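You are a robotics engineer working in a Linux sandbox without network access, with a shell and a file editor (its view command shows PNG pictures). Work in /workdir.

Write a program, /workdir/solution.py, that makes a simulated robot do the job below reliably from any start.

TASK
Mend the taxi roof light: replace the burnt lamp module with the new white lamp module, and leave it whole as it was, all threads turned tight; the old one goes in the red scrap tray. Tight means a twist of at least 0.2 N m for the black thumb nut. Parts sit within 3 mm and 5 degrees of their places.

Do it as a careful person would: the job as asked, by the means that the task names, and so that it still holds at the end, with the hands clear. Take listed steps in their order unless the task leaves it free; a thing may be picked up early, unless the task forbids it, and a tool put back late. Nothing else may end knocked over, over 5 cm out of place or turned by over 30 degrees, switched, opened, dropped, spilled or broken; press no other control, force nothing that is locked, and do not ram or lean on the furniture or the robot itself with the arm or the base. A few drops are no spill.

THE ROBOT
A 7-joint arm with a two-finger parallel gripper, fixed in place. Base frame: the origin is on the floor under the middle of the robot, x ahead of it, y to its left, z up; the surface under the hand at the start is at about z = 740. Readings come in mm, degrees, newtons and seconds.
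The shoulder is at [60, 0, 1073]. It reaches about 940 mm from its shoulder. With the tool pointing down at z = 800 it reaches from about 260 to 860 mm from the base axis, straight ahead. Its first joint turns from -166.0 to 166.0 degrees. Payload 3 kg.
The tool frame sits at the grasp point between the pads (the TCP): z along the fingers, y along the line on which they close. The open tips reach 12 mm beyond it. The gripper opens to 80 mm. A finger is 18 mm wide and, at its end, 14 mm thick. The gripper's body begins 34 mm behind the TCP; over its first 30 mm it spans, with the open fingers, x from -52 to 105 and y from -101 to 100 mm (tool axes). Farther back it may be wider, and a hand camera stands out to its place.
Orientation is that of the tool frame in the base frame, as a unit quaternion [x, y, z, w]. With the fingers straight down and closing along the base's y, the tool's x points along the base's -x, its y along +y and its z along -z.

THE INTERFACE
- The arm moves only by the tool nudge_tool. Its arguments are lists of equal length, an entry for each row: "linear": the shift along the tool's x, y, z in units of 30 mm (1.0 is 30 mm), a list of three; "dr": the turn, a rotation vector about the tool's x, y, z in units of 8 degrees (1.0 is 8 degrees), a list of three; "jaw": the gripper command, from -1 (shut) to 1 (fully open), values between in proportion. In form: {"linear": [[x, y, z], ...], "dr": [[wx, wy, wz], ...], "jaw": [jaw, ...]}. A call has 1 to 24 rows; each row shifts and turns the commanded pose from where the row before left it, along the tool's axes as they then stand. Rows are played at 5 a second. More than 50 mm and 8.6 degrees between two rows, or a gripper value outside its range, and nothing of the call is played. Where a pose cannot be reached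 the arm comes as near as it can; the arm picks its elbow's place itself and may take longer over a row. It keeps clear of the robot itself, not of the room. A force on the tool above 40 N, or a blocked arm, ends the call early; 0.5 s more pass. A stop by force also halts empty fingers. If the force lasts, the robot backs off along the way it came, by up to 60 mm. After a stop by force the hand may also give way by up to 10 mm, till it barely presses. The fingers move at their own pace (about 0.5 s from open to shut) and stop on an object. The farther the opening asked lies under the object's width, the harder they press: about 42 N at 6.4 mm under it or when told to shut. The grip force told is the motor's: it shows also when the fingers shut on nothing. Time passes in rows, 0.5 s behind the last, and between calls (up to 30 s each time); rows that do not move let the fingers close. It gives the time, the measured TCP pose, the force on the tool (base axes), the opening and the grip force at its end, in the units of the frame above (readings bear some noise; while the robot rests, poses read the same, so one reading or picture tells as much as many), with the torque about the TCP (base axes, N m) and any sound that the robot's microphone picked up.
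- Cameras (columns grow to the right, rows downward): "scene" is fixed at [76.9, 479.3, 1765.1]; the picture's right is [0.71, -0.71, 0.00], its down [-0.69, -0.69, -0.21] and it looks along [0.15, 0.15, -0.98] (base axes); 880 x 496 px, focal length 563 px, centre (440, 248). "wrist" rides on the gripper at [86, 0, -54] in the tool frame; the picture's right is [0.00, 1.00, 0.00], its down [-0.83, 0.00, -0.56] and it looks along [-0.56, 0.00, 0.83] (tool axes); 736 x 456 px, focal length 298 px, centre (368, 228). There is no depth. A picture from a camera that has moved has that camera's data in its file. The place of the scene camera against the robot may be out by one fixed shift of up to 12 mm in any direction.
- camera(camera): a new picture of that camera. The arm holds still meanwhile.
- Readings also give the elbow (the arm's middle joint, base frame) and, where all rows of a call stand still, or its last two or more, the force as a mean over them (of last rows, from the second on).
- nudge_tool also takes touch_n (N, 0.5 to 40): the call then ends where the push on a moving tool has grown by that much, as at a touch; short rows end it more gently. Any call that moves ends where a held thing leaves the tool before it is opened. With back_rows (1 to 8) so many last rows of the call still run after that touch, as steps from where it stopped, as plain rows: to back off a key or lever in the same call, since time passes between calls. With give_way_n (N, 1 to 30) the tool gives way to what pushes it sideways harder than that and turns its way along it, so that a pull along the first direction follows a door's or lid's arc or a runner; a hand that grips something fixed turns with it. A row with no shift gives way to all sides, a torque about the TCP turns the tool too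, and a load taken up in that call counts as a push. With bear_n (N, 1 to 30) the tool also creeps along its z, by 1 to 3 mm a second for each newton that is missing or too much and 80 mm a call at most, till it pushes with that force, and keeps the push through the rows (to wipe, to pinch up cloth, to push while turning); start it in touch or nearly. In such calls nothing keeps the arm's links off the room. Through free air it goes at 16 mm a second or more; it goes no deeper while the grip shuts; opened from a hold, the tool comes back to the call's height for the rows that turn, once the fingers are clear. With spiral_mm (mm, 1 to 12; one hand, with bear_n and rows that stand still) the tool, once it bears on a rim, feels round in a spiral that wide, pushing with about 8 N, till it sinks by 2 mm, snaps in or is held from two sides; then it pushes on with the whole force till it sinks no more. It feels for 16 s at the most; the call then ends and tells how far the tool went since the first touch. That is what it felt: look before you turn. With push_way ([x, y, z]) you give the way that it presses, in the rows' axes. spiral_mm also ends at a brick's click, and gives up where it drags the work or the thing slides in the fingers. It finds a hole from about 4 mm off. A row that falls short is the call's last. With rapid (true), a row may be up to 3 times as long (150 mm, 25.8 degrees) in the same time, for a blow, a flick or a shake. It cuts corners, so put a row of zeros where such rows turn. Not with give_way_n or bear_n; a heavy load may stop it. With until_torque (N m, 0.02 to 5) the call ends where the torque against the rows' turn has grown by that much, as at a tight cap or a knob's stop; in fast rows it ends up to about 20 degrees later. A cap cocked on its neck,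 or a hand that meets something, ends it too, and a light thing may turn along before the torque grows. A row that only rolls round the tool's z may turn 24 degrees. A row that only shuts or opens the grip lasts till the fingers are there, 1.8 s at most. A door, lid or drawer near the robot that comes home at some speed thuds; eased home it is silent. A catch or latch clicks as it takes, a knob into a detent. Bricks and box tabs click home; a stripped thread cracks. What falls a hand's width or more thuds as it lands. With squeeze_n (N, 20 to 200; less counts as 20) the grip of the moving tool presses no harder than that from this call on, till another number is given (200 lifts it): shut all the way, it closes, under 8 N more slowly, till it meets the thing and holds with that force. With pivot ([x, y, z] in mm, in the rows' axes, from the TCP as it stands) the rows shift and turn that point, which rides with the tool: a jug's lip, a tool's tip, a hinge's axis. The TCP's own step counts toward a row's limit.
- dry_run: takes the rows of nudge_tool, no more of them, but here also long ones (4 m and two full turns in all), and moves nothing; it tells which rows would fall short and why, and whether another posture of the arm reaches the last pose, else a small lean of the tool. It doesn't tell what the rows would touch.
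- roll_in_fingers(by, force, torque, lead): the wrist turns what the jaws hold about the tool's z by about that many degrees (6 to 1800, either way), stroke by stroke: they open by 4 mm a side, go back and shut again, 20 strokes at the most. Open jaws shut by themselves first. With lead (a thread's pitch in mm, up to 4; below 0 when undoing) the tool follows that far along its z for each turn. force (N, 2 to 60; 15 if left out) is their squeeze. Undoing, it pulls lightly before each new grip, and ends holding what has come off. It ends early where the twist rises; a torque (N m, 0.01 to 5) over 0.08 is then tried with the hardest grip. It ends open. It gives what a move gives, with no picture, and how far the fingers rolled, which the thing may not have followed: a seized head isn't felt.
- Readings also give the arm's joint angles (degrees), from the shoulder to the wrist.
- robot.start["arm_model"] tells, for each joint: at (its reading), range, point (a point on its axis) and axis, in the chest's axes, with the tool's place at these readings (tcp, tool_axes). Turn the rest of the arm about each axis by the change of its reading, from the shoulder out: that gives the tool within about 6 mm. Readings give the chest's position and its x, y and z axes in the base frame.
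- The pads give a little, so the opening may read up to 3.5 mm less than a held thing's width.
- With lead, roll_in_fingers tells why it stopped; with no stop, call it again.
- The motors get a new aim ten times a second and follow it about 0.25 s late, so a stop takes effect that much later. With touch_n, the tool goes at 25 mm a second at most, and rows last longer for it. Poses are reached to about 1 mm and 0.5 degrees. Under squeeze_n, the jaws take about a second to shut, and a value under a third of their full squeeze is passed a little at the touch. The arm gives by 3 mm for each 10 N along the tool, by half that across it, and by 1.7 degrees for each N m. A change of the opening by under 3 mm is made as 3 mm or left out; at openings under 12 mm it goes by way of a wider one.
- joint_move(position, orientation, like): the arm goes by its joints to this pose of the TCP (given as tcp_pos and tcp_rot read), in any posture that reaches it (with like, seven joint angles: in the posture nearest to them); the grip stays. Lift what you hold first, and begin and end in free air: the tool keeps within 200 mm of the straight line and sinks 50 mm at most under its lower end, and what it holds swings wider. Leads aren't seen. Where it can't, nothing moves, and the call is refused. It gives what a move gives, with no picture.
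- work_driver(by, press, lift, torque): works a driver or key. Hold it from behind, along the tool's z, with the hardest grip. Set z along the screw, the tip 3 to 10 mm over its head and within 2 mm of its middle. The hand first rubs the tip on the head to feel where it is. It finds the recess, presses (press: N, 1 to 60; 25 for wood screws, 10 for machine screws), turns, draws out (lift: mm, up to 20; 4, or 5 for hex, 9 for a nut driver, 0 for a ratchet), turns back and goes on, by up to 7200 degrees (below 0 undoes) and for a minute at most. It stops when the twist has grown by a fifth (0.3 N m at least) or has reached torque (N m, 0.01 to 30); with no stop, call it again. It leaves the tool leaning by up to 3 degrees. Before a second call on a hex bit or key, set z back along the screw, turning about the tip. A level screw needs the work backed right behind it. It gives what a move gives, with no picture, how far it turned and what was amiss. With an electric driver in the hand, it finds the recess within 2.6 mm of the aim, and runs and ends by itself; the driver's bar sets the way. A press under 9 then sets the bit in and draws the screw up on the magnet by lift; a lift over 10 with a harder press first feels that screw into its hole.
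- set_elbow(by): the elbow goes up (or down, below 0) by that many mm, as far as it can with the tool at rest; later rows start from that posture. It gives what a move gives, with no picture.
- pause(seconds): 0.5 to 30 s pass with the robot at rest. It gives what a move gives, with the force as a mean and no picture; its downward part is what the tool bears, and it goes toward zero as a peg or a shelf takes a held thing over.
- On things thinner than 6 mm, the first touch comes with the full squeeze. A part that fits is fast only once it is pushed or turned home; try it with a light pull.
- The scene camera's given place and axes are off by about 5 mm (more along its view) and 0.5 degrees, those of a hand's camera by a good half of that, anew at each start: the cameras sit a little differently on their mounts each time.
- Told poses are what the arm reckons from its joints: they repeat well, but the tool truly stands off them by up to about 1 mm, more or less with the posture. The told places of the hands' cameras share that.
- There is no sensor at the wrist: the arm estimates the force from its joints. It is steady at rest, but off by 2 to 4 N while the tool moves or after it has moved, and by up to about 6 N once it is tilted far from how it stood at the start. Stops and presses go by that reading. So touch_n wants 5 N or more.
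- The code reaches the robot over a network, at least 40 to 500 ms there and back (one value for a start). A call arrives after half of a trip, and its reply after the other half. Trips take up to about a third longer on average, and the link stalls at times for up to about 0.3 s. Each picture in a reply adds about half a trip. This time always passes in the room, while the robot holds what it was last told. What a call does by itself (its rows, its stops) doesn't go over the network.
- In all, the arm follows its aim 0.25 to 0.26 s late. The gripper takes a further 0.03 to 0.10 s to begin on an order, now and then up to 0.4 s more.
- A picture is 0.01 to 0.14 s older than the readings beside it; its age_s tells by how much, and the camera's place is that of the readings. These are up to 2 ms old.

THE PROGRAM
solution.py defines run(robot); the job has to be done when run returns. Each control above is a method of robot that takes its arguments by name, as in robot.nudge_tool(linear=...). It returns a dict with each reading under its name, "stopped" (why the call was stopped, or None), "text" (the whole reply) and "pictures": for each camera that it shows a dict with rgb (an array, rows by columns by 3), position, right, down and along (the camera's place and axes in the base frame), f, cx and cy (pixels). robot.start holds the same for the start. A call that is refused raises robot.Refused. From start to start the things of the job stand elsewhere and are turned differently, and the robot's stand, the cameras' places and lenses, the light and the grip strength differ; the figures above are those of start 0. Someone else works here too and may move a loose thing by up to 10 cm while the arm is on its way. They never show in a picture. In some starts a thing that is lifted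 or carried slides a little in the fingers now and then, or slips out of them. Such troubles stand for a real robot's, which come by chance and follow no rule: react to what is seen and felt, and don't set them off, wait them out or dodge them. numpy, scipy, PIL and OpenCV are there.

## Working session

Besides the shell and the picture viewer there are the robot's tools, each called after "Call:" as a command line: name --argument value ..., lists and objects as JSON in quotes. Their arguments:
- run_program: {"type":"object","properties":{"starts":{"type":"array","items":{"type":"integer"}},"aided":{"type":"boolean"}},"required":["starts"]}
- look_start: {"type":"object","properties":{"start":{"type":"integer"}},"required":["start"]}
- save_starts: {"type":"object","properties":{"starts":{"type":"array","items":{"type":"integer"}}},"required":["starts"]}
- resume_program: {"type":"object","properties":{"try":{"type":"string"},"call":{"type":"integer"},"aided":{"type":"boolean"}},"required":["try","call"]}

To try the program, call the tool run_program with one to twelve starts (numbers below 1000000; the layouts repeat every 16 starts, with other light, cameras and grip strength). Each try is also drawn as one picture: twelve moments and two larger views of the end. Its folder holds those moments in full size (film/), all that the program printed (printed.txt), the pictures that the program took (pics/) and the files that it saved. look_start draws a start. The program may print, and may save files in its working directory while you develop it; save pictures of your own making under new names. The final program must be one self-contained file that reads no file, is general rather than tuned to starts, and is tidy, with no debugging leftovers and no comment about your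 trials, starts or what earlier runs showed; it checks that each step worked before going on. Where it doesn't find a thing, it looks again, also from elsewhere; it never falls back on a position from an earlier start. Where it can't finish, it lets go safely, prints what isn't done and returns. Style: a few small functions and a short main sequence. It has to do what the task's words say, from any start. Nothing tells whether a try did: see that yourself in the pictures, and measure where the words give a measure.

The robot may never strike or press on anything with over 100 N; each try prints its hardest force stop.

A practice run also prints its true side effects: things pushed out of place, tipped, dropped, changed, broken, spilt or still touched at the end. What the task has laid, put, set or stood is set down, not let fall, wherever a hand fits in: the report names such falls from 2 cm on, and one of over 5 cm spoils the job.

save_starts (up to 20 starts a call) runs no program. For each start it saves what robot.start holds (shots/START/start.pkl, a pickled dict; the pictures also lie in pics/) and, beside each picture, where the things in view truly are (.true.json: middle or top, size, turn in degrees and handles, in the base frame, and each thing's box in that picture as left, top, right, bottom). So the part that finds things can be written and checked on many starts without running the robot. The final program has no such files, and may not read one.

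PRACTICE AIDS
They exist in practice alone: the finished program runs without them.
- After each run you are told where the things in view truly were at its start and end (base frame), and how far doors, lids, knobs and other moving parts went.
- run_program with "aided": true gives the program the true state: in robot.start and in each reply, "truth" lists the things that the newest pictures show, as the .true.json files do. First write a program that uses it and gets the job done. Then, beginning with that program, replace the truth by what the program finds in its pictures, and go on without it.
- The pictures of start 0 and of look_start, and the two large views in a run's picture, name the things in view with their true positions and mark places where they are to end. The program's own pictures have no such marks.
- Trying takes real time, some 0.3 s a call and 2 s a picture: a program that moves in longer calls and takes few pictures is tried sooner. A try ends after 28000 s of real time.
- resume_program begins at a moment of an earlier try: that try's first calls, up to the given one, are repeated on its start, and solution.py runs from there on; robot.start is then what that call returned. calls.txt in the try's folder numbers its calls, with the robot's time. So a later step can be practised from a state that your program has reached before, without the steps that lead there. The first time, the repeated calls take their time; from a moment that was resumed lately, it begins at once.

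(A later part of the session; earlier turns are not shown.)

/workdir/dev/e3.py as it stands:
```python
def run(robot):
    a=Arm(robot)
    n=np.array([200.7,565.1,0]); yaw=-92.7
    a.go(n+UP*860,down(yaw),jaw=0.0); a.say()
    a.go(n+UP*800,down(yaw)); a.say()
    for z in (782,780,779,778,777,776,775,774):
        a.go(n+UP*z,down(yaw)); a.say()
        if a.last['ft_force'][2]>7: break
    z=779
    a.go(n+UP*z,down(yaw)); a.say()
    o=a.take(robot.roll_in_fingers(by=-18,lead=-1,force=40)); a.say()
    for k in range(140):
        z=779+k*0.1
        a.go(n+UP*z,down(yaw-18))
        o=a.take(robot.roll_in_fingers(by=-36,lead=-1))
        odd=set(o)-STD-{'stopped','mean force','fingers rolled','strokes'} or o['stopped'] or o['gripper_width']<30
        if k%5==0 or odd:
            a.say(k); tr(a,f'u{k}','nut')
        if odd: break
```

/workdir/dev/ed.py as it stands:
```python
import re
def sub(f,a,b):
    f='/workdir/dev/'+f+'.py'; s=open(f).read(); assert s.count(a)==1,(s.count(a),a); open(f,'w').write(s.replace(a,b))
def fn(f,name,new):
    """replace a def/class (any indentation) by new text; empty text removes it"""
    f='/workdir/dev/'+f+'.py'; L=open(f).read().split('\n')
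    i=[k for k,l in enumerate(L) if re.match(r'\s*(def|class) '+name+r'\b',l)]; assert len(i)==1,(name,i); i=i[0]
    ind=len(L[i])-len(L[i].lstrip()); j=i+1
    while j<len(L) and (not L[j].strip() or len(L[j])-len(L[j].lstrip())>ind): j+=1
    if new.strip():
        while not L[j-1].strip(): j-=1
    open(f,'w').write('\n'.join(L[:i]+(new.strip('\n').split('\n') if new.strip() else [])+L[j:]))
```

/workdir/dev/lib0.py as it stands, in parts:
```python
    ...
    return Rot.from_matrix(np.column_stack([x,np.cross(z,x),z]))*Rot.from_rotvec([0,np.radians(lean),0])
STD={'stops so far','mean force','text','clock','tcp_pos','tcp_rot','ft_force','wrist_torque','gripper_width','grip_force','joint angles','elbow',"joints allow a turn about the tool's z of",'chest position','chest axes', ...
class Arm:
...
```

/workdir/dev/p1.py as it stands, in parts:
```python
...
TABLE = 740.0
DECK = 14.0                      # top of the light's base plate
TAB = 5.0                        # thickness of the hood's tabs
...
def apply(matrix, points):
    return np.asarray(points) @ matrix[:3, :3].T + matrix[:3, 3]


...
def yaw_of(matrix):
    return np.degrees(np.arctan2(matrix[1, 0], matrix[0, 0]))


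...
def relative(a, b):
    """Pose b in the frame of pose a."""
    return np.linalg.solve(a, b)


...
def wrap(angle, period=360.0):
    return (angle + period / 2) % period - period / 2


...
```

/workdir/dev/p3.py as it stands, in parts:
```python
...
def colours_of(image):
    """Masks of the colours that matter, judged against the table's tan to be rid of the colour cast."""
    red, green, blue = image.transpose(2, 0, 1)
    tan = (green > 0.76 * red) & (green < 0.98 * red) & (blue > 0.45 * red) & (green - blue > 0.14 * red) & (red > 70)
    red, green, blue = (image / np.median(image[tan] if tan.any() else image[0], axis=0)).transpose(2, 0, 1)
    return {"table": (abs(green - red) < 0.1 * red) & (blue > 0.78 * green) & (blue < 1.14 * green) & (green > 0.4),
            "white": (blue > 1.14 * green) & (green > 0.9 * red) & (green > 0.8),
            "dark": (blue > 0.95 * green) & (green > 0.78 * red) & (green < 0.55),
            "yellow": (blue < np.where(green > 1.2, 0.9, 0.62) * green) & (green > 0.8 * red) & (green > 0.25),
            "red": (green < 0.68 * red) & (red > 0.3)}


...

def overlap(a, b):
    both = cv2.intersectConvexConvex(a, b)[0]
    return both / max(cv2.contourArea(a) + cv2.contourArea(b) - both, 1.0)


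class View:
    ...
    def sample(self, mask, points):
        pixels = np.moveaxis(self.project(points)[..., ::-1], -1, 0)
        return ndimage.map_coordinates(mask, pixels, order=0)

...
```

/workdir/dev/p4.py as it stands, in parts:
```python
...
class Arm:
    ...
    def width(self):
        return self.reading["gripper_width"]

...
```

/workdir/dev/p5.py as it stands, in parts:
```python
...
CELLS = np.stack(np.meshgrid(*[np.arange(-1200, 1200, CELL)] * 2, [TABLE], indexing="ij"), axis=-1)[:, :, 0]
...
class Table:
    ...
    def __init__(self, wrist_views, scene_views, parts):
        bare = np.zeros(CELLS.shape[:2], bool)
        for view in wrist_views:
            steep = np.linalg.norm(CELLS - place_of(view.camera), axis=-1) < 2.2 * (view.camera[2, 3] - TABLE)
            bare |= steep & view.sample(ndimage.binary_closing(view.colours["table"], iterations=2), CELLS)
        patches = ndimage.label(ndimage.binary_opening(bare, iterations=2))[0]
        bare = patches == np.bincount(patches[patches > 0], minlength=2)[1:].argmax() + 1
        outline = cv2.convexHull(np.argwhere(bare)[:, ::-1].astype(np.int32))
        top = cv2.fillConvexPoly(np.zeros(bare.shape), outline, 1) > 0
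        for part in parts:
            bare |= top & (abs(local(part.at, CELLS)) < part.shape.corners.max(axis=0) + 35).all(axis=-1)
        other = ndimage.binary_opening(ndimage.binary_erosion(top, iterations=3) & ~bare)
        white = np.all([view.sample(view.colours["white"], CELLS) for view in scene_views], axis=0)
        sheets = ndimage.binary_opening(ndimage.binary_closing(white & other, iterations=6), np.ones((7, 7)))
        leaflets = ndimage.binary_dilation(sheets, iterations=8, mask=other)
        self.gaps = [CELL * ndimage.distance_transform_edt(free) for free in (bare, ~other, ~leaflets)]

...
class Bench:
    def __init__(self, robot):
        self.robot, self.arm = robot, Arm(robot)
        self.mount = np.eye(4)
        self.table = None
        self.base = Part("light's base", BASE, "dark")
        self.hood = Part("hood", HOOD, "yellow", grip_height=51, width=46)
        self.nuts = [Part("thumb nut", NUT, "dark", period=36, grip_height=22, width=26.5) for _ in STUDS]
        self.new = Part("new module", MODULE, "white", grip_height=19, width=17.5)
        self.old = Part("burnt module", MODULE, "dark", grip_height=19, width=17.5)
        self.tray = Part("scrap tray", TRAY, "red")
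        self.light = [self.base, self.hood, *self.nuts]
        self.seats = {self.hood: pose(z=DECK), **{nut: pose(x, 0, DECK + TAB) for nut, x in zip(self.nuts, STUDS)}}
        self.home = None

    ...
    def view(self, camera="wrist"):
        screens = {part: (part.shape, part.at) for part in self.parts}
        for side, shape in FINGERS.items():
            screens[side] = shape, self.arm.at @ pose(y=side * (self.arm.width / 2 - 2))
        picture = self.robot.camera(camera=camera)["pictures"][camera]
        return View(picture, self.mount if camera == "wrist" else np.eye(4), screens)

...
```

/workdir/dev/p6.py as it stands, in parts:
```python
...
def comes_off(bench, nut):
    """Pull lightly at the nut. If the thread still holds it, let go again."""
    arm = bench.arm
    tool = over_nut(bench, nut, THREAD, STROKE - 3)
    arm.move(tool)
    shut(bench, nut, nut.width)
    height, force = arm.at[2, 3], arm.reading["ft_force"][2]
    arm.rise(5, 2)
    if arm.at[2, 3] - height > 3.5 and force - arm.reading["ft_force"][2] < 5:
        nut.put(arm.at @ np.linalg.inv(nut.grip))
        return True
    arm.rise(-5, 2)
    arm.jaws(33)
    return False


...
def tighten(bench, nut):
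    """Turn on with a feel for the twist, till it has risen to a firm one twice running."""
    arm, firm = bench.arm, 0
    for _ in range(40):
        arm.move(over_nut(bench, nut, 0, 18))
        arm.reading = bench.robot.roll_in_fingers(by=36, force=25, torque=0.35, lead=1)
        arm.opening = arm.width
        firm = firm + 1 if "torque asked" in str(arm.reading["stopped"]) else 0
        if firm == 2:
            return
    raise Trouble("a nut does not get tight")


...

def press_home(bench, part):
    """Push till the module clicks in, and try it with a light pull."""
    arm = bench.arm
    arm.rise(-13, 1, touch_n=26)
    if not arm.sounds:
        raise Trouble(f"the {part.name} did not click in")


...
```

View /workdir/dev/m.png

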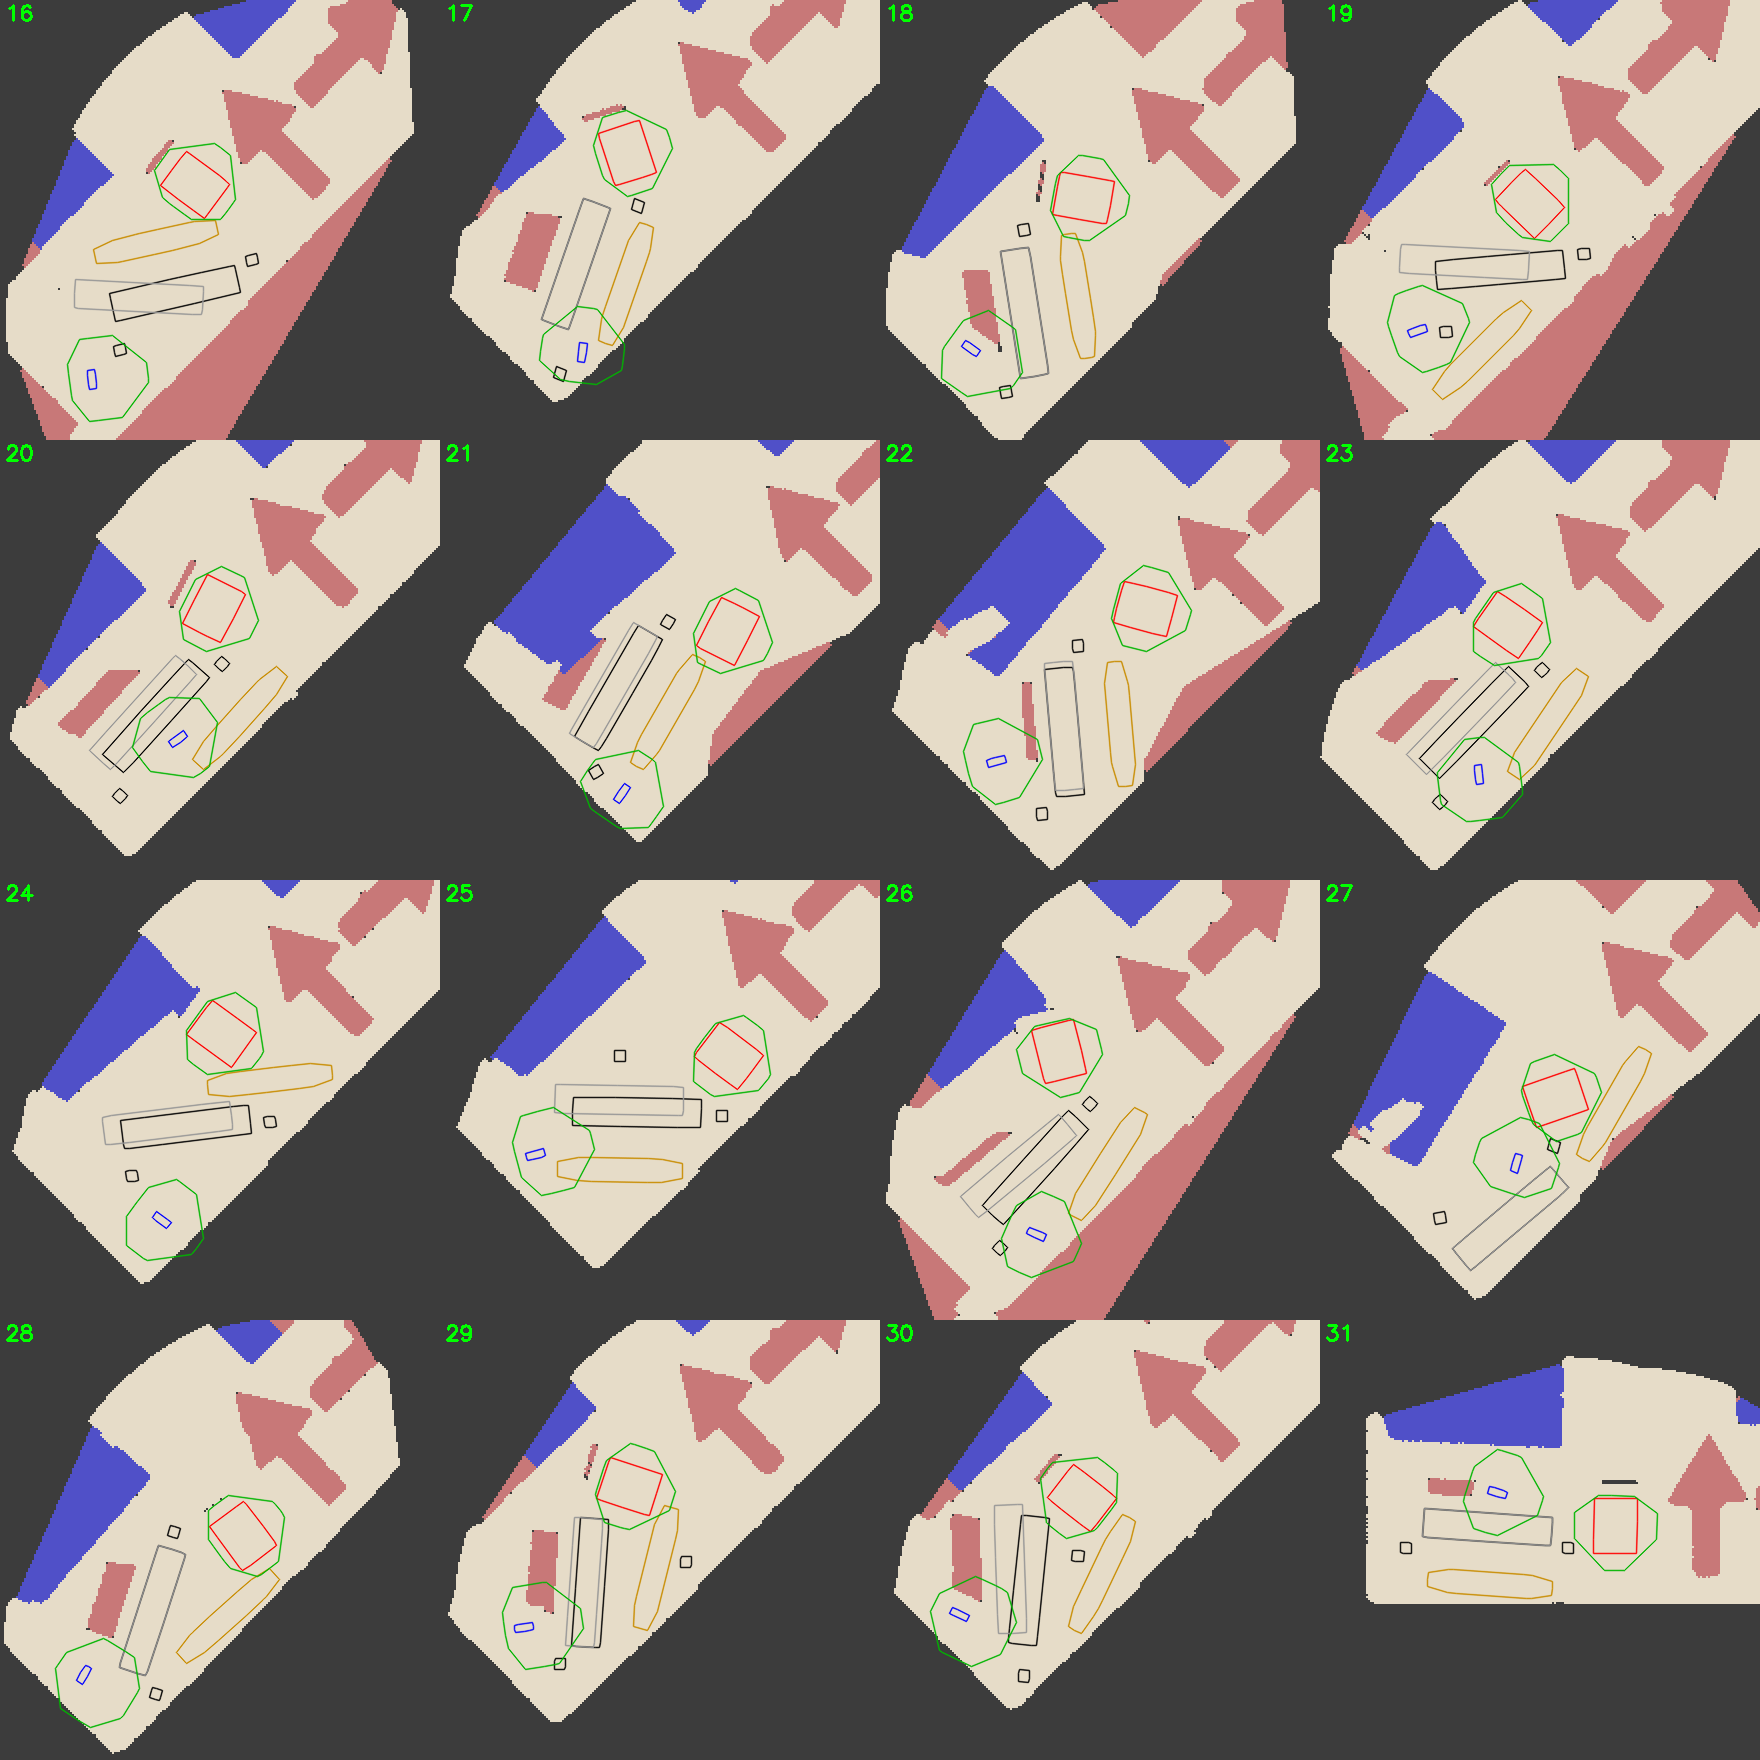

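```bash
cd /workdir/dev; python3 - <<'E'
from ed import *
sub('p5','''            bare |= steep & view.sample(ndimage.binary_closing(view.colours["table"], iterations=2), CELLS)
        patches = ndimage.label(ndimage.binary_opening(bare, iterations=2))[0]
        bare = patches == np.bincount(patches[patches > 0], minlength=2)[1:].argmax() + 1
''','''            bare |= steep & view.sample(large_patches(view.colours["table"], 0.1), CELLS)
        bare = large_patches(bare, 1)
''')
sub('p3','''def overlap(a, b):''','''def large_patches(mask, share):
    """The patches of a mask that have at least that share of the largest one's area, without specks."""
    patches = ndimage.label(ndimage.binary_opening(ndimage.median_filter(mask, 5), iterations=3))[0]
    sizes = np.bincount(patches[patches > 0], minlength=2)
    return sizes[patches] >= max(share * sizes.max(), 1)


def overlap(a, b):''')
sub('p3','''(blue < 1.14 * green) & (green > 0.4),''','''(blue < 1.11 * green) & (green > 0.4),''')
E
cat > dbg.py <<'E'


# ======== development harness (not part of the final file)
import pickle as _pk, time as _tm, traceback as _tb
np.set_printoptions(precision=2,suppress=True,linewidth=250)
_L=open('log.txt','w'); _S={'n':0,'clock':0,'pic':0,'truth':[],'depth':0}
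def six(T): return np.r_[T[:3,3],Rotation.from_matrix(T[:3,:3]).as_euler('ZYX',degrees=True)]
def _log(*a): print(f"{_S['n']:4d} {_S['clock']:6.1f}",' '*_S['depth'],*a,file=_L,flush=True)
class _R:
    def __init__(s,r): s.r=r; s.start=r.start; s.Refused=r.Refused
    def __getattr__(s,name):
        def call(**kw):
            _S['n']+=1; o=getattr(s.r,name)(**kw); _S['clock']=o.get('clock',_S['clock'])
            if name=='camera':
                _S['pic']+=1; _S['truth']=[t for t in o.get('truth',[]) if 'centre' in t]
            ex={k:v for k,v in o.items() if (k in('stopped','heard','fingers rolled') or 'reach' in k or 'touch' in k or 'lef' in k) and v}
            if ex or name=='roll_in_fingers': _log('  *',name,ex,o.get('tcp_pos'),'F',o.get('ft_force'),'w',o.get('gripper_width'))
            return o
        return call
def _short(x):
    if isinstance(x,Part): return x.name
    if isinstance(x,np.ndarray) and x.shape==(4,4): return str(six(x))
    if isinstance(x,(float,np.floating)): return f'{x:.2f}'
    if isinstance(x,(int,bool,str,np.bool_)): return str(x)
    return ''
def _trace(name):
    f=globals()[name]
    def g(*a,**k):
        _log(name,*[_short(x) for x in a[1:]]); _S['depth']+=1; t=_tm.process_time()
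        try: r=f(*a,**k)
        except Exception as e:
            if not hasattr(e,'seen'): e.seen=1; _log('!!',name,repr(e))
            raise
        finally: _S['depth']-=1
        if _short(r) or name in('shut','press_home','lift'):
            o=a[0].arm.reading; _log(' =',name,_short(r),o['tcp_pos'],'F',o['ft_force'],'w',o['gripper_width'],o['grip_force'],f'cpu{_tm.process_time()-t:.0f}')
        return r
    g.__name__=name; globals()[name]=g
for _n in 'survey calibrate search measure review pick shut lift check_hold lower release free_spot park working_place slide_light bring_light_near return_light spin comes_off remove_nut tighten refit_nut remove_hood refit_hood find_burnt scrap_burnt press_home fit_new let_go withdraw inspect pull_out recover_fallen'.split():
    if _n in globals(): _trace(_n)
_fit=fit
_TN={"light's base":'base','hood':'hood','thumb nut':'nut','new module':'white','burnt module':'burnt','scrap tray':'tray'}
def fit(part,guess,views,freedom,searches=(8,5,3,2),**k):
    at,q=_fit(part,guess,views,freedom,searches,**k)
    if searches!=(4,3,2):
        c=apply(at,part.shape.middle); T=[t for t in _S['truth'] if _TN[part.name] in t['name']]; e=''
        if T: t=min(T,key=lambda t:np.linalg.norm(t['centre']-c)); e=f"truth-est {(t['centre']-c).round(1)} {wrap(t['yaw']-yaw_of(at),part.period):.1f} tilt {t['tilt']}"
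        _log(' fit',part.name,f'{q:.2f}','d',six(relative(guess,at)),'v',[getattr(v,'k',0) for v in views],e)
        _F.append((_S['n'],part.name,at,[getattr(v,'k',0) for v in views]))
    return at,q
_V={};_F=[]
_view=Bench.view
def _v(self,camera='wrist'):
    v=_view(self,camera); v.k=_S['n']
    _V[v.k]=dict(cam=v.camera,f=v.focal,c=v.centre,kind=camera,pic=_S['pic'],truth=_S['truth'],tool=self.arm.at,screens=[(getattr(p,'name',p),s[1]) for p,s in v.screens.items()]); return v
Bench.view=_v
_run=run
def run(robot):
    try: _run(_R(robot))
    finally:
        _pk.dump((_V,_F),open('views.pkl','wb')); _log('cpu',_tm.process_time())
E
cat > mk.sh <<'E'
cd /workdir/dev; cat p1.py p3.py p4.py p5.py p6.py > final.py
if [ "$1" = final ]; then cp final.py ../solution.py; else cat final.py dbg.py $1 > ../solution.py; fi
python3 -m py_compile ../solution.py; wc -l final.py
E
sh mk.sh
```

```text
1088 final.py
```

Call:
run_program --starts '[0,6,14]' --aided true

```text
start 0: the program ran to its end; ended at 542 s after 275 calls; force stops 0; side effects: none; picture: runs/013_start0/film.png
truly, at the start (base frame, mm): roof light base middle [207.0, 703.0, 756.0], turned -93.0 degrees; yellow taxi hood middle [207.0, 703.0, 789.0], turned -93.0 degrees; white lamp module middle [1.0, 820.0, 747.0], turned -173.0 degrees; black thumb nut middle [214.0, 841.0, 767.0], turned -93.0 degrees; black thumb nut middle [201.0, 565.0, 767.0], turned -93.0 degrees; red scrap tray top [488.0, 562.0, 744.0], turned -37.0 degrees; red arrow face middle [578.0, 359.0, 758.0], turned 45.0 degrees; red scrap tray middle [488.0, 562.0, 757.0], turned -37.0 degrees
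truly, at the end (base frame, mm): roof light base middle [203.0, 614.0, 756.0], turned -85.0 degrees; yellow taxi hood middle [346.0, 616.0, 775.0], turned -85.0 degrees; white lamp module middle [197.0, 678.0, 762.0], turned -85.0 degrees; white lamp module middle [-29.0, 880.0, 747.0], turned -176.0 degrees; white lamp module middle [209.0, 550.0, 762.0], turned -85.0 degrees; black thumb nut middle [92.0, 751.0, 748.0], turned 61.0 degrees; black thumb nut middle [286.0, 421.0, 748.0], turned 66.0 degrees; burnt lamp module middle [489.0, 565.0, 751.0], turned -127.0 degrees; red scrap tray top [488.0, 563.0, 744.0], turned -37.0 degrees
fit_new: the jaws did not get hold of the new module
fit_new: it is out of the arm's reach
fit_new: it is out of the arm's reach
fit_new: it is out of the arm's reach
Not done: fit new, refit hood, refit nut, refit nut, return light, withdraw

start 6: the program ran to its end; ended at 1271 s after 570 calls; force stops 0; side effects: none; picture: runs/013_start6/film.png
truly, at the start (base frame, mm): roof light base middle [234.0, 590.0, 756.0], turned 5.0 degrees; yellow taxi hood middle [234.0, 590.0, 789.0], turned 5.0 degrees; white lamp module middle [147.0, 758.0, 747.0], turned -75.0 degrees; black thumb nut middle [97.0, 579.0, 767.0], turned 5.0 degrees; black thumb nut middle [372.0, 601.0, 767.0], turned 5.0 degrees; red scrap tray top [527.0, 387.0, 744.0], turned -15.0 degrees
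truly, at the end (base frame, mm): roof light base middle [234.0, 591.0, 756.0], turned 4.0 degrees; yellow taxi hood middle [234.0, 591.0, 789.0], turned 5.0 degrees; black thumb nut middle [97.0, 580.0, 767.0], turned 148.0 degrees; black thumb nut middle [372.0, 602.0, 767.0], turned 148.0 degrees; burnt lamp module middle [527.0, 389.0, 751.0], turned -106.0 degrees; red scrap tray top [528.0, 387.0, 744.0], turned -15.0 degrees
survey: the light's base could not be measured
fit_new: the module did not go into its socket
The light is mended.

start 14: the program ran to its end; ended at 1172 s after 553 calls; force stops 0; side effects: none; picture: runs/013_start14/film.png
truly, at the start (base frame, mm): roof light base middle [327.0, 724.0, 756.0], turned 2.0 degrees; yellow taxi hood middle [327.0, 724.0, 789.0], turned 2.0 degrees; white lamp module middle [214.0, 851.0, 747.0], turned 64.0 degrees; black thumb nut middle [189.0, 720.0, 767.0], turned 2.0 degrees; black thumb nut middle [465.0, 729.0, 767.0], turned 2.0 degrees; red scrap tray top [505.0, 546.0, 744.0], turned -38.0 degrees; red arrow face middle [719.0, 288.0, 758.0], turned 45.0 degrees; red scrap tray middle [505.0, 546.0, 757.0], turned -38.0 degrees
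truly, at the end (base frame, mm): roof light base middle [327.0, 725.0, 756.0], turned 2.0 degrees; yellow taxi hood middle [328.0, 724.0, 789.0], turned 2.0 degrees; black thumb nut middle [190.0, 721.0, 767.0], turned 142.0 degrees; black thumb nut middle [465.0, 728.0, 767.0], turned 144.0 degrees; burnt lamp module middle [506.0, 545.0, 751.0], turned 53.0 degrees; red scrap tray top [505.0, 546.0, 744.0], turned -38.0 degrees
withdraw: the arm was stopped on its way
withdraw: the arm was stopped on its way
The light is mended.
```

```bash
cd /workdir; cut -c1-190 runs/013_start6/log.txt | grep -v "roll_in_fingers {'fingers" | sed 's/  */ /g' | grep -v -E " (measure|release|shut|lift|free_spot|check_hold|park|pick|lower) [a-z]" | head -150
```

```text
 0 0.0 survey
 8 8.2 search hood 754.00
 8 8.2 = search [234.01 589.44 754. 4.28 0. 0. ] [356.1, 300.3, 1052.7] F [-2.7, 0.7, -1.3] w 80.0 0.0 cpu0
 11 12.4 search hood 754.00
 11 12.4 = search [234.01 589.44 754. 4.28 0. 0. ] [233.8, 589.9, 1053.7] F [-0.7, 0.0, 1.4] w 80.0 0.0 cpu0
 11 12.4 search scrap tray 
 11 12.4 = search [525.48 387.98 740. 164.53 0. 0. ] [233.8, 589.9, 1053.7] F [-0.7, 0.0, 1.4] w 80.0 0.0 cpu0
 11 12.4 search new module 
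 19 21.1 = search [145.23 757.34 740. 105.17 0. 0. ] [77.0, 614.2, 1053.0] F [-1.3, -0.3, -0.1] w 80.0 0.1 cpu1
 19 21.1 calibrate
 29 38.0 fit light's base 1.00 d [0.26 0.17 0. 0.19 0. 0. ] v [22, 25, 27, 29] truth-est [-0.2 0.4 0. ] 0.5 tilt 0
 29 38.0 fit light's base 0.84 d [-0.07 0.73 0. 0.37 0. 0. ] v [22, 25, 27, 29] truth-est [-0.1 -0.4 0. ] 0.2 tilt 0
 29 38.0 !! calibrate Trouble("the light's base could not be measured")
 29 38.0 let_go
 31 41.7 survey
 40 52.5 search hood 754.00
 40 52.5 = search [233.92 589. 754. 4.34 0. 0. ] [354.0, 299.3, 1052.3] F [-1.2, 0.6, 0.9] w 80.0 0.0 cpu0
 43 55.9 search hood 754.00
 43 55.9 = search [233.92 589. 754. 4.34 0. 0. ] [233.2, 588.8, 1053.4] F [-1.9, -0.7, -0.7] w 80.0 0.0 cpu0
 43 55.9 search scrap tray 
 43 55.9 = search [525.58 387.49 740. 164.56 0. 0. ] [233.2, 588.8, 1053.4] F [-1.9, -0.7, -0.7] w 80.0 0.0 cpu0
 43 55.9 search new module 
 43 55.9 = search [146.56 754.82 740. 106.23 0. 0. ] [233.2, 588.8, 1053.4] F [-1.9, -0.7, -0.7] w 80.0 0.0 cpu0
 43 55.9 calibrate
 53 73.0 fit light's base 1.00 d [0.57 0.83 0. 0.16 0. 0. ] v [46, 49, 51, 53] truth-est [-0.4 0.1 0. ] 0.5 tilt 0
 53 73.0 fit light's base 0.95 d [0. 0.06 0. 0.04 0. 0. ] v [46, 49, 51, 53] truth-est [-0.4 0.1 0. ] 0.5 tilt 0
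 53 73.0 bring_light_near
 53 73.0 working_place
 53 73.0 = working_place [219.46 588.73 740. 4.54 0. 0. ] [96.5, 578.7, 868.9] F [-2.5, 0.6, -0.3] w 80.0 0.2 cpu0
 58 79.3 fit light's base 1.00 d [-0.24 -0.12 0. 0.1 0. 0. ] v [56, 58] truth-est [-0.2 0.2 0. ] 0.4 tilt 0
 58 79.3 slide_light [219.46 588.73 740. 4.54 0. 0. ]
 68 92.1 = shut [234.2, 590.1, 805.2] F [-0.3, 0.6, 0.5] w 45.9 39.0 cpu0
 78 105.0 fit light's base 0.98 d [ 0.47 -0.86 0. -0.08 0. 0. ] v [76, 78] truth-est [0.2 0.4 0. ] 0.4 tilt 0
 78 105.0 remove_nut thumb nut
 78 105.0 review
 87 120.3 fit light's base 0.98 d [ 0.07 -0.11 0. 0.03 0. 0. ] v [85, 87] truth-est [0.2 0.5 0. ] 0.4 tilt 0
 96 132.4 spin thumb nut 1 60
 126 267.8 spin thumb nut 1 4
 128 276.8 comes_off thumb nut
 130 279.9 = shut [82.4, 577.8, 787.3] F [-1.8, -0.8, 0.1] w 26.8 39.6 cpu0
 131 281.3 = comes_off True [82.6, 577.7, 792.4] F [-0.5, 0.1, -1.6] w 26.8 38.9 cpu0
 132 282.8 = lift [81.9, 577.3, 811.9] F [-2.4, -0.1, -1.7] w 26.8 39.2 cpu0
 132 282.8 = free_spot [240. 450. 740. 4.59 0. 0. ] [81.9, 577.3, 811.9] F [-2.4, -0.1, -1.7] w 26.8 39.2 cpu4
 132 282.8 = free_spot [ 0. 600. 740. 22.84 0. 0. ] [81.9, 577.3, 811.9] F [-2.4, -0.1, -1.7] w 26.8 39.2 cpu1
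 135 289.8 fit thumb nut 0.96 d [ 0.49 -0.24 0.12 5.92 0.34 0. ] v [135] truth-est [ 0.3 -0. -0.8] -17.8 tilt 0
 135 289.8 = check_hold True [-0.0, 600.0, 786.2] F [-1.5, 0.3, 1.5] w 26.8 38.8 cpu0
 140 296.4 = lower 0.83 [-0.5, 600.1, 762.7] F [-0.7, -0.3, 5.2] w 26.8 38.9 cpu0
 142 299.8 remove_nut thumb nut
 142 299.8 review
 151 315.7 fit light's base 1.00 d [ 0.2 -0.05 0. -0.07 0. 0. ] v [149, 151] truth-est [-0. 0.6 0. ] -0.5 tilt 0
 160 326.5 spin thumb nut 1 60
 190 463.4 spin thumb nut 1 4
 192 471.9 comes_off thumb nut
 194 475.0 = shut [357.5, 599.6, 787.8] F [-2.0, 0.0, 1.9] w 27.0 38.8 cpu0
 195 476.4 = comes_off True [357.3, 599.7, 792.8] F [-1.9, 1.0, 0.7] w 27.0 38.9 cpu0
 196 478.0 = lift [357.4, 599.2, 812.2] F [-2.4, 0.0, -1.9] w 27.0 38.5 cpu0
 196 478.0 = free_spot [240. 450. 740. 4.52 0. 0. ] [357.4, 599.2, 812.2] F [-2.4, 0.0, -1.9] w 27.0 38.5 cpu3
 196 478.0 = free_spot [435. 540. 740. 22.96 0. 0. ] [357.4, 599.2, 812.2] F [-2.4, 0.0, -1.9] w 27.0 38.5 cpu1
 199 484.7 fit thumb nut 0.96 d [ 0.35 -0.26 -0.01 1.35 0.31 0. ] v [199] truth-est [ 0.3 0.8 -0.9] 17.7 tilt 0
 199 484.7 = check_hold True [435.2, 540.3, 786.4] F [-0.6, -0.5, 1.4] w 27.0 38.6 cpu0
 204 490.7 = lower 0.69 [434.3, 539.9, 762.7] F [-1.8, 0.6, 3.7] w 27.0 39.2 cpu0
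 206 494.1 remove_hood
 206 494.1 review
 216 511.0 fit light's base 0.98 d [ 0.44 -0.07 0. -0.01 0. 0. ] v [213, 216] truth-est [0.5 0.6 0. ] -0.5 tilt 0
 226 524.0 = shut [220.8, 588.1, 805.6] F [-3.1, -0.6, 0.0] w 45.8 39.2 cpu0
 227 526.0 = lift [221.7, 588.1, 840.1] F [-2.1, -1.6, -3.2] w 45.8 39.1 cpu0
 227 526.0 = free_spot [240. 450. 740. 4.4 0. 0. ] [221.7, 588.1, 840.1] F [-2.1, -1.6, -3.2] w 45.8 39.1 cpu3
 230 532.2 fit hood 0.97 d [ 0. -0.36 0.06 -0.17 -0.03 0. ] v [230] truth-est [-0. 0.3 -0.2] 0.1 tilt 0
 230 532.2 = check_hold True [240.3, 450.8, 816.7] F [-1.6, -0.7, -2.3] w 45.8 39.1 cpu0
 235 538.8 = lower -0.24 [240.2, 450.6, 791.3] F [-2.2, -1.0, 3.9] w 45.8 38.7 cpu0
 237 542.1 find_burnt
 242 547.8 fit light's base 0.96 d [-0.14 -0.01 0. -0.01 0. 0. ] v [240, 242] truth-est [0.6 0.6 0. ] -0.5 tilt 0
 242 547.8 scrap_burnt
 245 553.1 fit scrap tray 0.87 d [-0.72 -0.39 0. -0.08 0. 0. ] v [245] truth-est [ 0.6 -0.7 -0.5] 0.5 tilt 0
 250 560.9 fit light's base 0.98 d [ 0.06 -0.07 0. -0.05 0. 0. ] v [248, 250] truth-est [0.6 0.7 0. ] -0.5 tilt 0
 260 573.7 = shut [220.5, 588.6, 772.7] F [1.0, 1.2, -1.6] w 17.1 38.3 cpu0
 261 575.7 * nudge_tool {'heard': 'pop'} [219.4, 589.0, 807.6] F [-0.6, -0.3, -0.4] w 17.1
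 261 575.7 = lift [219.4, 589.0, 807.6] F [-0.6, -0.3, -0.4] w 17.1 38.7 cpu0
 264 580.9 fit scrap tray 0.84 d [ 0.33 -0.15 0. -0.07 0. 0. ] v [264] truth-est [ 0.9 -0.9 -0.5] 0.6 tilt 0
 266 582.6 fit burnt module 0.88 d [ 0.47 -0.01 0.57 -0.09 -0.11 0. ] v [266] truth-est [ 0.4 0. -1.2] -0.2 tilt 0
 266 582.6 = check_hold True [526.0, 388.2, 808.0] F [-2.3, -1.1, 0.6] w 17.1 38.6 cpu0
 271 589.9 = lower 0.27 [526.9, 388.4, 762.4] F [-1.5, 1.5, 6.4] w 17.1 39.1 cpu0
 273 593.2 fit_new
 276 597.8 fit new module 1.00 d [ 3.39 -1.55 0. -1.05 0. 0. ] v [276] truth-est [-0.1 -0.5 -1.3] -0.2 tilt 0
 281 605.1 fit light's base 0.98 d [-0.42 -0.26 0. 0.01 0. 0. ] v [279, 281] truth-est [-0. -0. 0.] -0.5 tilt 0
 284 609.8 fit new module 1.00 d [0.1 0.11 0. 0.04 0. 0. ] v [284] truth-est [ 0. -0.6 -1.3] -0.2 tilt 0
 293 620.8 = shut [147.3, 759.3, 758.9] F [0.2, -0.9, 0.2] w 17.1 39.1 cpu0
 294 622.8 = lift [147.2, 759.1, 793.6] F [-0.7, 0.6, -1.1] w 17.1 38.6 cpu0
 297 627.0 fit light's base 0.99 d [ 0.29 -0.17 0.54 -0.1 0. 0. ] v [297] truth-est [-0.3 0.1 -0.5] -0.4 tilt 0
 297 627.0 fit new module 0.97 d [ 0.05 0.25 0.84 0.06 0.05 -0. ] v [297] truth-est [-0.3 0.9 -1.9] 0.3 tilt 0
 297 627.0 = check_hold True [219.6, 588.3, 827.7] F [-0.4, -0.7, -1.2] w 17.1 39.1 cpu0
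 302 635.3 * nudge_tool {'stopped': "stopped in row 7: the force on the tool changed by as much as was asked; the commanded pose now lies on the row's line, as far along as the tool go
 302 635.3 = lower 4.80 [219.6, 588.1, 777.4] F [-1.3, -0.6, -1.0] w 17.1 39.1 cpu0
 302 635.3 !! fit_new Trouble('the module did not go into its socket')
 302 635.3 let_go
 303 637.5 = free_spot [225. 690. 740. 4.43 0. 0. ] [219.6, 588.4, 817.1] F [-1.6, -0.1, -0.2] w 17.1 38.5 cpu0
 306 640.8 fit new module 0.97 d [-0.76 0.4 -0.72 0.03 0.27 0. ] v [306] truth-est [-0.4 0.5 -1.4] -0.5 tilt 0
 306 640.8 = check_hold True [224.4, 690.3, 783.9] F [-0.3, 0.7, -0.4] w 17.1 38.7 cpu0
 311 647.0 = lower 0.42 [225.3, 690.2, 759.2] F [-2.4, -0.4, 3.8] w 17.1 39.1 cpu0
 313 649.9 fit_new
 315 650.9 fit new module 0.96 d [ 0.77 0.28 0. -0.24 0. 0. ] v [315] truth-est [ 0.3 -0.3 -1.3] -0.2 tilt 0
 320 656.9 fit light's base 0.96 d [0.21 0.03 0. 0.06 0. 0. ] v [318, 320] truth-est [-0.5 0.1 -0.5] -0.4 tilt 0
 323 660.5 fit new module 0.96 d [-0.05 -0.15 0. 0.07 0. 0. ] v [323] truth-est [ 0.3 -0.2 -1.3] -0.3 tilt 0
 332 671.2 = shut [224.8, 689.8, 760.0] F [-1.2, -2.0, -0.9] w 17.1 38.3 cpu0
 333 673.2 = lift [225.0, 690.8, 794.7] F [-1.6, -0.3, -0.1] w 17.1 38.8 cpu0
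 336 676.1 fit light's base 0.98 d [-0.42 0.03 0.06 -0.03 0. 0. ] v [336] truth-est [-0.1 0.1 -0.6] -0.4 tilt 0
 336 676.1 fit new module 0.95 d [ 0.37 -0.32 1.09 -0.12 -0.14 0. ] v [336] truth-est [-0.6 0.6 -1.3] 0.3 tilt 0
 336 676.1 = check_hold True [220.4, 587.2, 829.9] F [-1.4, -1.2, -0.1] w 17.1 38.9 cpu0
 341 684.4 = lower 1.69 [218.8, 588.3, 775.2] F [-1.2, -0.2, 6.9] w 17.1 39.2 cpu0
 341 684.4 press_home new module
 342 687.9 * nudge_tool {'stopped': "stopped in row 13: the force on the tool changed by as much as was asked; the commanded pose now lies on the row's line, as far along as the tool g
 342 687.9 = press_home [219.3, 587.8, 773.7] F [-1.8, -1.1, 5.1] w 17.1 38.7 cpu0
 344 690.8 refit_hood
 349 696.1 fit light's base 0.96 d [-0.02 -0.09 0. 0.01 0. 0. ] v [347, 349] truth-est [-0.1 0.2 0. ] -0.4 tilt 0
 353 702.3 fit hood 0.88 d [0.16 0.2 0. 0.17 0. 0. ] v [351, 353] truth-est [-0.1 0.8 0. ] 0.4 tilt 0
 359 712.2 = shut [240.3, 450.2, 791.2] F [0.3, 0.0, -1.2] w 45.9 38.6 cpu0
 360 714.2 = lift [240.2, 449.5, 826.3] F [-0.7, -1.1, -1.7] w 45.9 39.2 cpu0
 363 717.3 fit hood 0.98 d [ 0. -0.19 0.35 -0.16 0.02 0. ] v [363] truth-est [-0.6 0.9 -0.1] 0.6 tilt 0
 363 717.3 = check_hold True [219.7, 588.3, 840.9] F [-2.3, -1.4, -1.0] w 45.9 38.7 cpu0
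 368 725.7 = lower 0.55 [220.1, 588.2, 805.4] F [-1.8, -0.8, 4.7] w 45.9 38.6 cpu0
 370 729.1 refit_nut thumb nut
 374 733.4 fit thumb nut 1.00 d [0.01 0.35 0. 0.37 0. 0. ] v [374] truth-est [ 0.1 -0.3 -0.5] 17.8 tilt 0
 383 744.4 = shut [-0.3, 600.3, 761.8] F [-3.3, -0.3, 0.7] w 27.0 39.6 cpu0
 384 746.3 = lift [-0.5, 600.5, 796.6] F [-0.7, 0.0, -2.6] w 27.0 39.0 cpu0
 389 754.0 fit light's base 0.98 d [ 0.07 -0.02 0. 0.04 0. 0. ] v [387, 389] truth-est [-0.2 0.2 0. ] -0.5 tilt 0
 392 758.8 fit thumb nut 0.85 d [ 0.84 -0.52 0.62 1.71 -0.12 0. ] v [392] truth-est [-0.6 0. -0.5] 15.8 tilt 0
 392 758.8 = check_hold True [81.7, 577.3, 812.2] F [-0.9, -0.1, 0.3] w 27.0 38.8 cpu0
 397 766.1 * nudge_tool {'stopped': "stopped in row 8: the force on the tool changed by as much as was asked; the commanded pose now lies on the row's line, as far along as the tool go
 397 766.1 = lower 0.62 [82.3, 576.8, 786.8] F [-1.4, -0.5, 1.3] w 27.0 38.8 cpu0
 404 774.1 fit light's base 0.99 d [-0.38 -0.03 0. 0.03 0. 0. ] v [402, 404] truth-est [0.2 0.3 0. ] 0.5 tilt 0
 413 786.2 spin thumb nut -1 56
 441 914.2 tighten thumb nut
 453 966.9 * roll_in_fingers {'stopped': 'the twist at the wrist rose to the torque asked for', 'fingers rolled': 10.0} [82.1, 576.6, 781.0] F [-2.5, -0.5, 0.8] w 42.1
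 455 980.8 * roll_in_fingers {'stopped': 'the twist at the wrist rose to the torque asked for', 'fingers rolled': 19.0} [82.6, 576.4, 780.9] F [-0.7, -0.4, 0.4] w 42.4
 456 982.6 refit_nut thumb nut
 460 987.1 fit thumb nut 1.00 d [-0.4 0.19 0. 0.08 0. 0. ] v [460] truth-est [ 0.4 -0. -0.5] 18.0 tilt 0
 469 998.5 = shut [434.7, 539.3, 761.5] F [-1.5, 0.3, -0.1] w 27.0 39.3 cpu0
 470 1000.5 = lift [434.7, 539.3, 796.8] F [-1.9, -0.4, -1.3] w 27.0 38.7 cpu0
 475 1009.5 fit light's base 0.96 d [ 0.14 -0.19 0. 0.01 0. 0. ] v [473, 475] truth-est [0.1 0.4 0. ] 0.5 tilt 0
 478 1012.7 fit thumb nut 0.90 d [ 0.48 -0.61 -0.39 0.39 0.14 -0. ] v [478] truth-est [-0.2 0.7 -0.9] 17.9 tilt 0
 478 1012.7 = check_hold True [357.3, 598.6, 812.3] F [-1.2, -0.5, 0.6] w 27.0 39.3 cpu0
 483 1019.6 = lower -0.39 [357.7, 598.3, 786.5] F [-4.1, -2.5, 4.0] w 27.0 38.7 cpu0
 491 1030.5 fit light's base 1.00 d [-0.33 -0.21 0. 0.02 0. 0. ] v [488, 491] truth-est [0.4 0.7 0. ] -0.5 tilt 0
 500 1041.3 spin thumb nut -1 56
 528 1171.5 tighten thumb nut
 538 1216.2 * roll_in_fingers {'stopped': 'the twist at the wrist rose to the torque asked for', 'fingers rolled': 1.0} [357.4, 597.7, 781.0] F [-0.3, -0.3, 0.3] w 41.2
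 540 1230.0 * roll_in_fingers {'stopped': 'the twist at the wrist rose to the torque asked for', 'fingers rolled': 19.0} [358.0, 598.2, 780.9] F [-1.3, -0.4, -0.4] w 42.1
 541 1231.8 return_light
 546 1237.9 fit light's base 0.95 d [ 0.15 -0.17 0. 0.02 0. 0. ] v [544, 546] truth-est [0.2 0.8 0. ] 0.5 tilt 0
 546 1237.9 slide_light [234.42 589.92 740. 4.54 0. 0. ]
```

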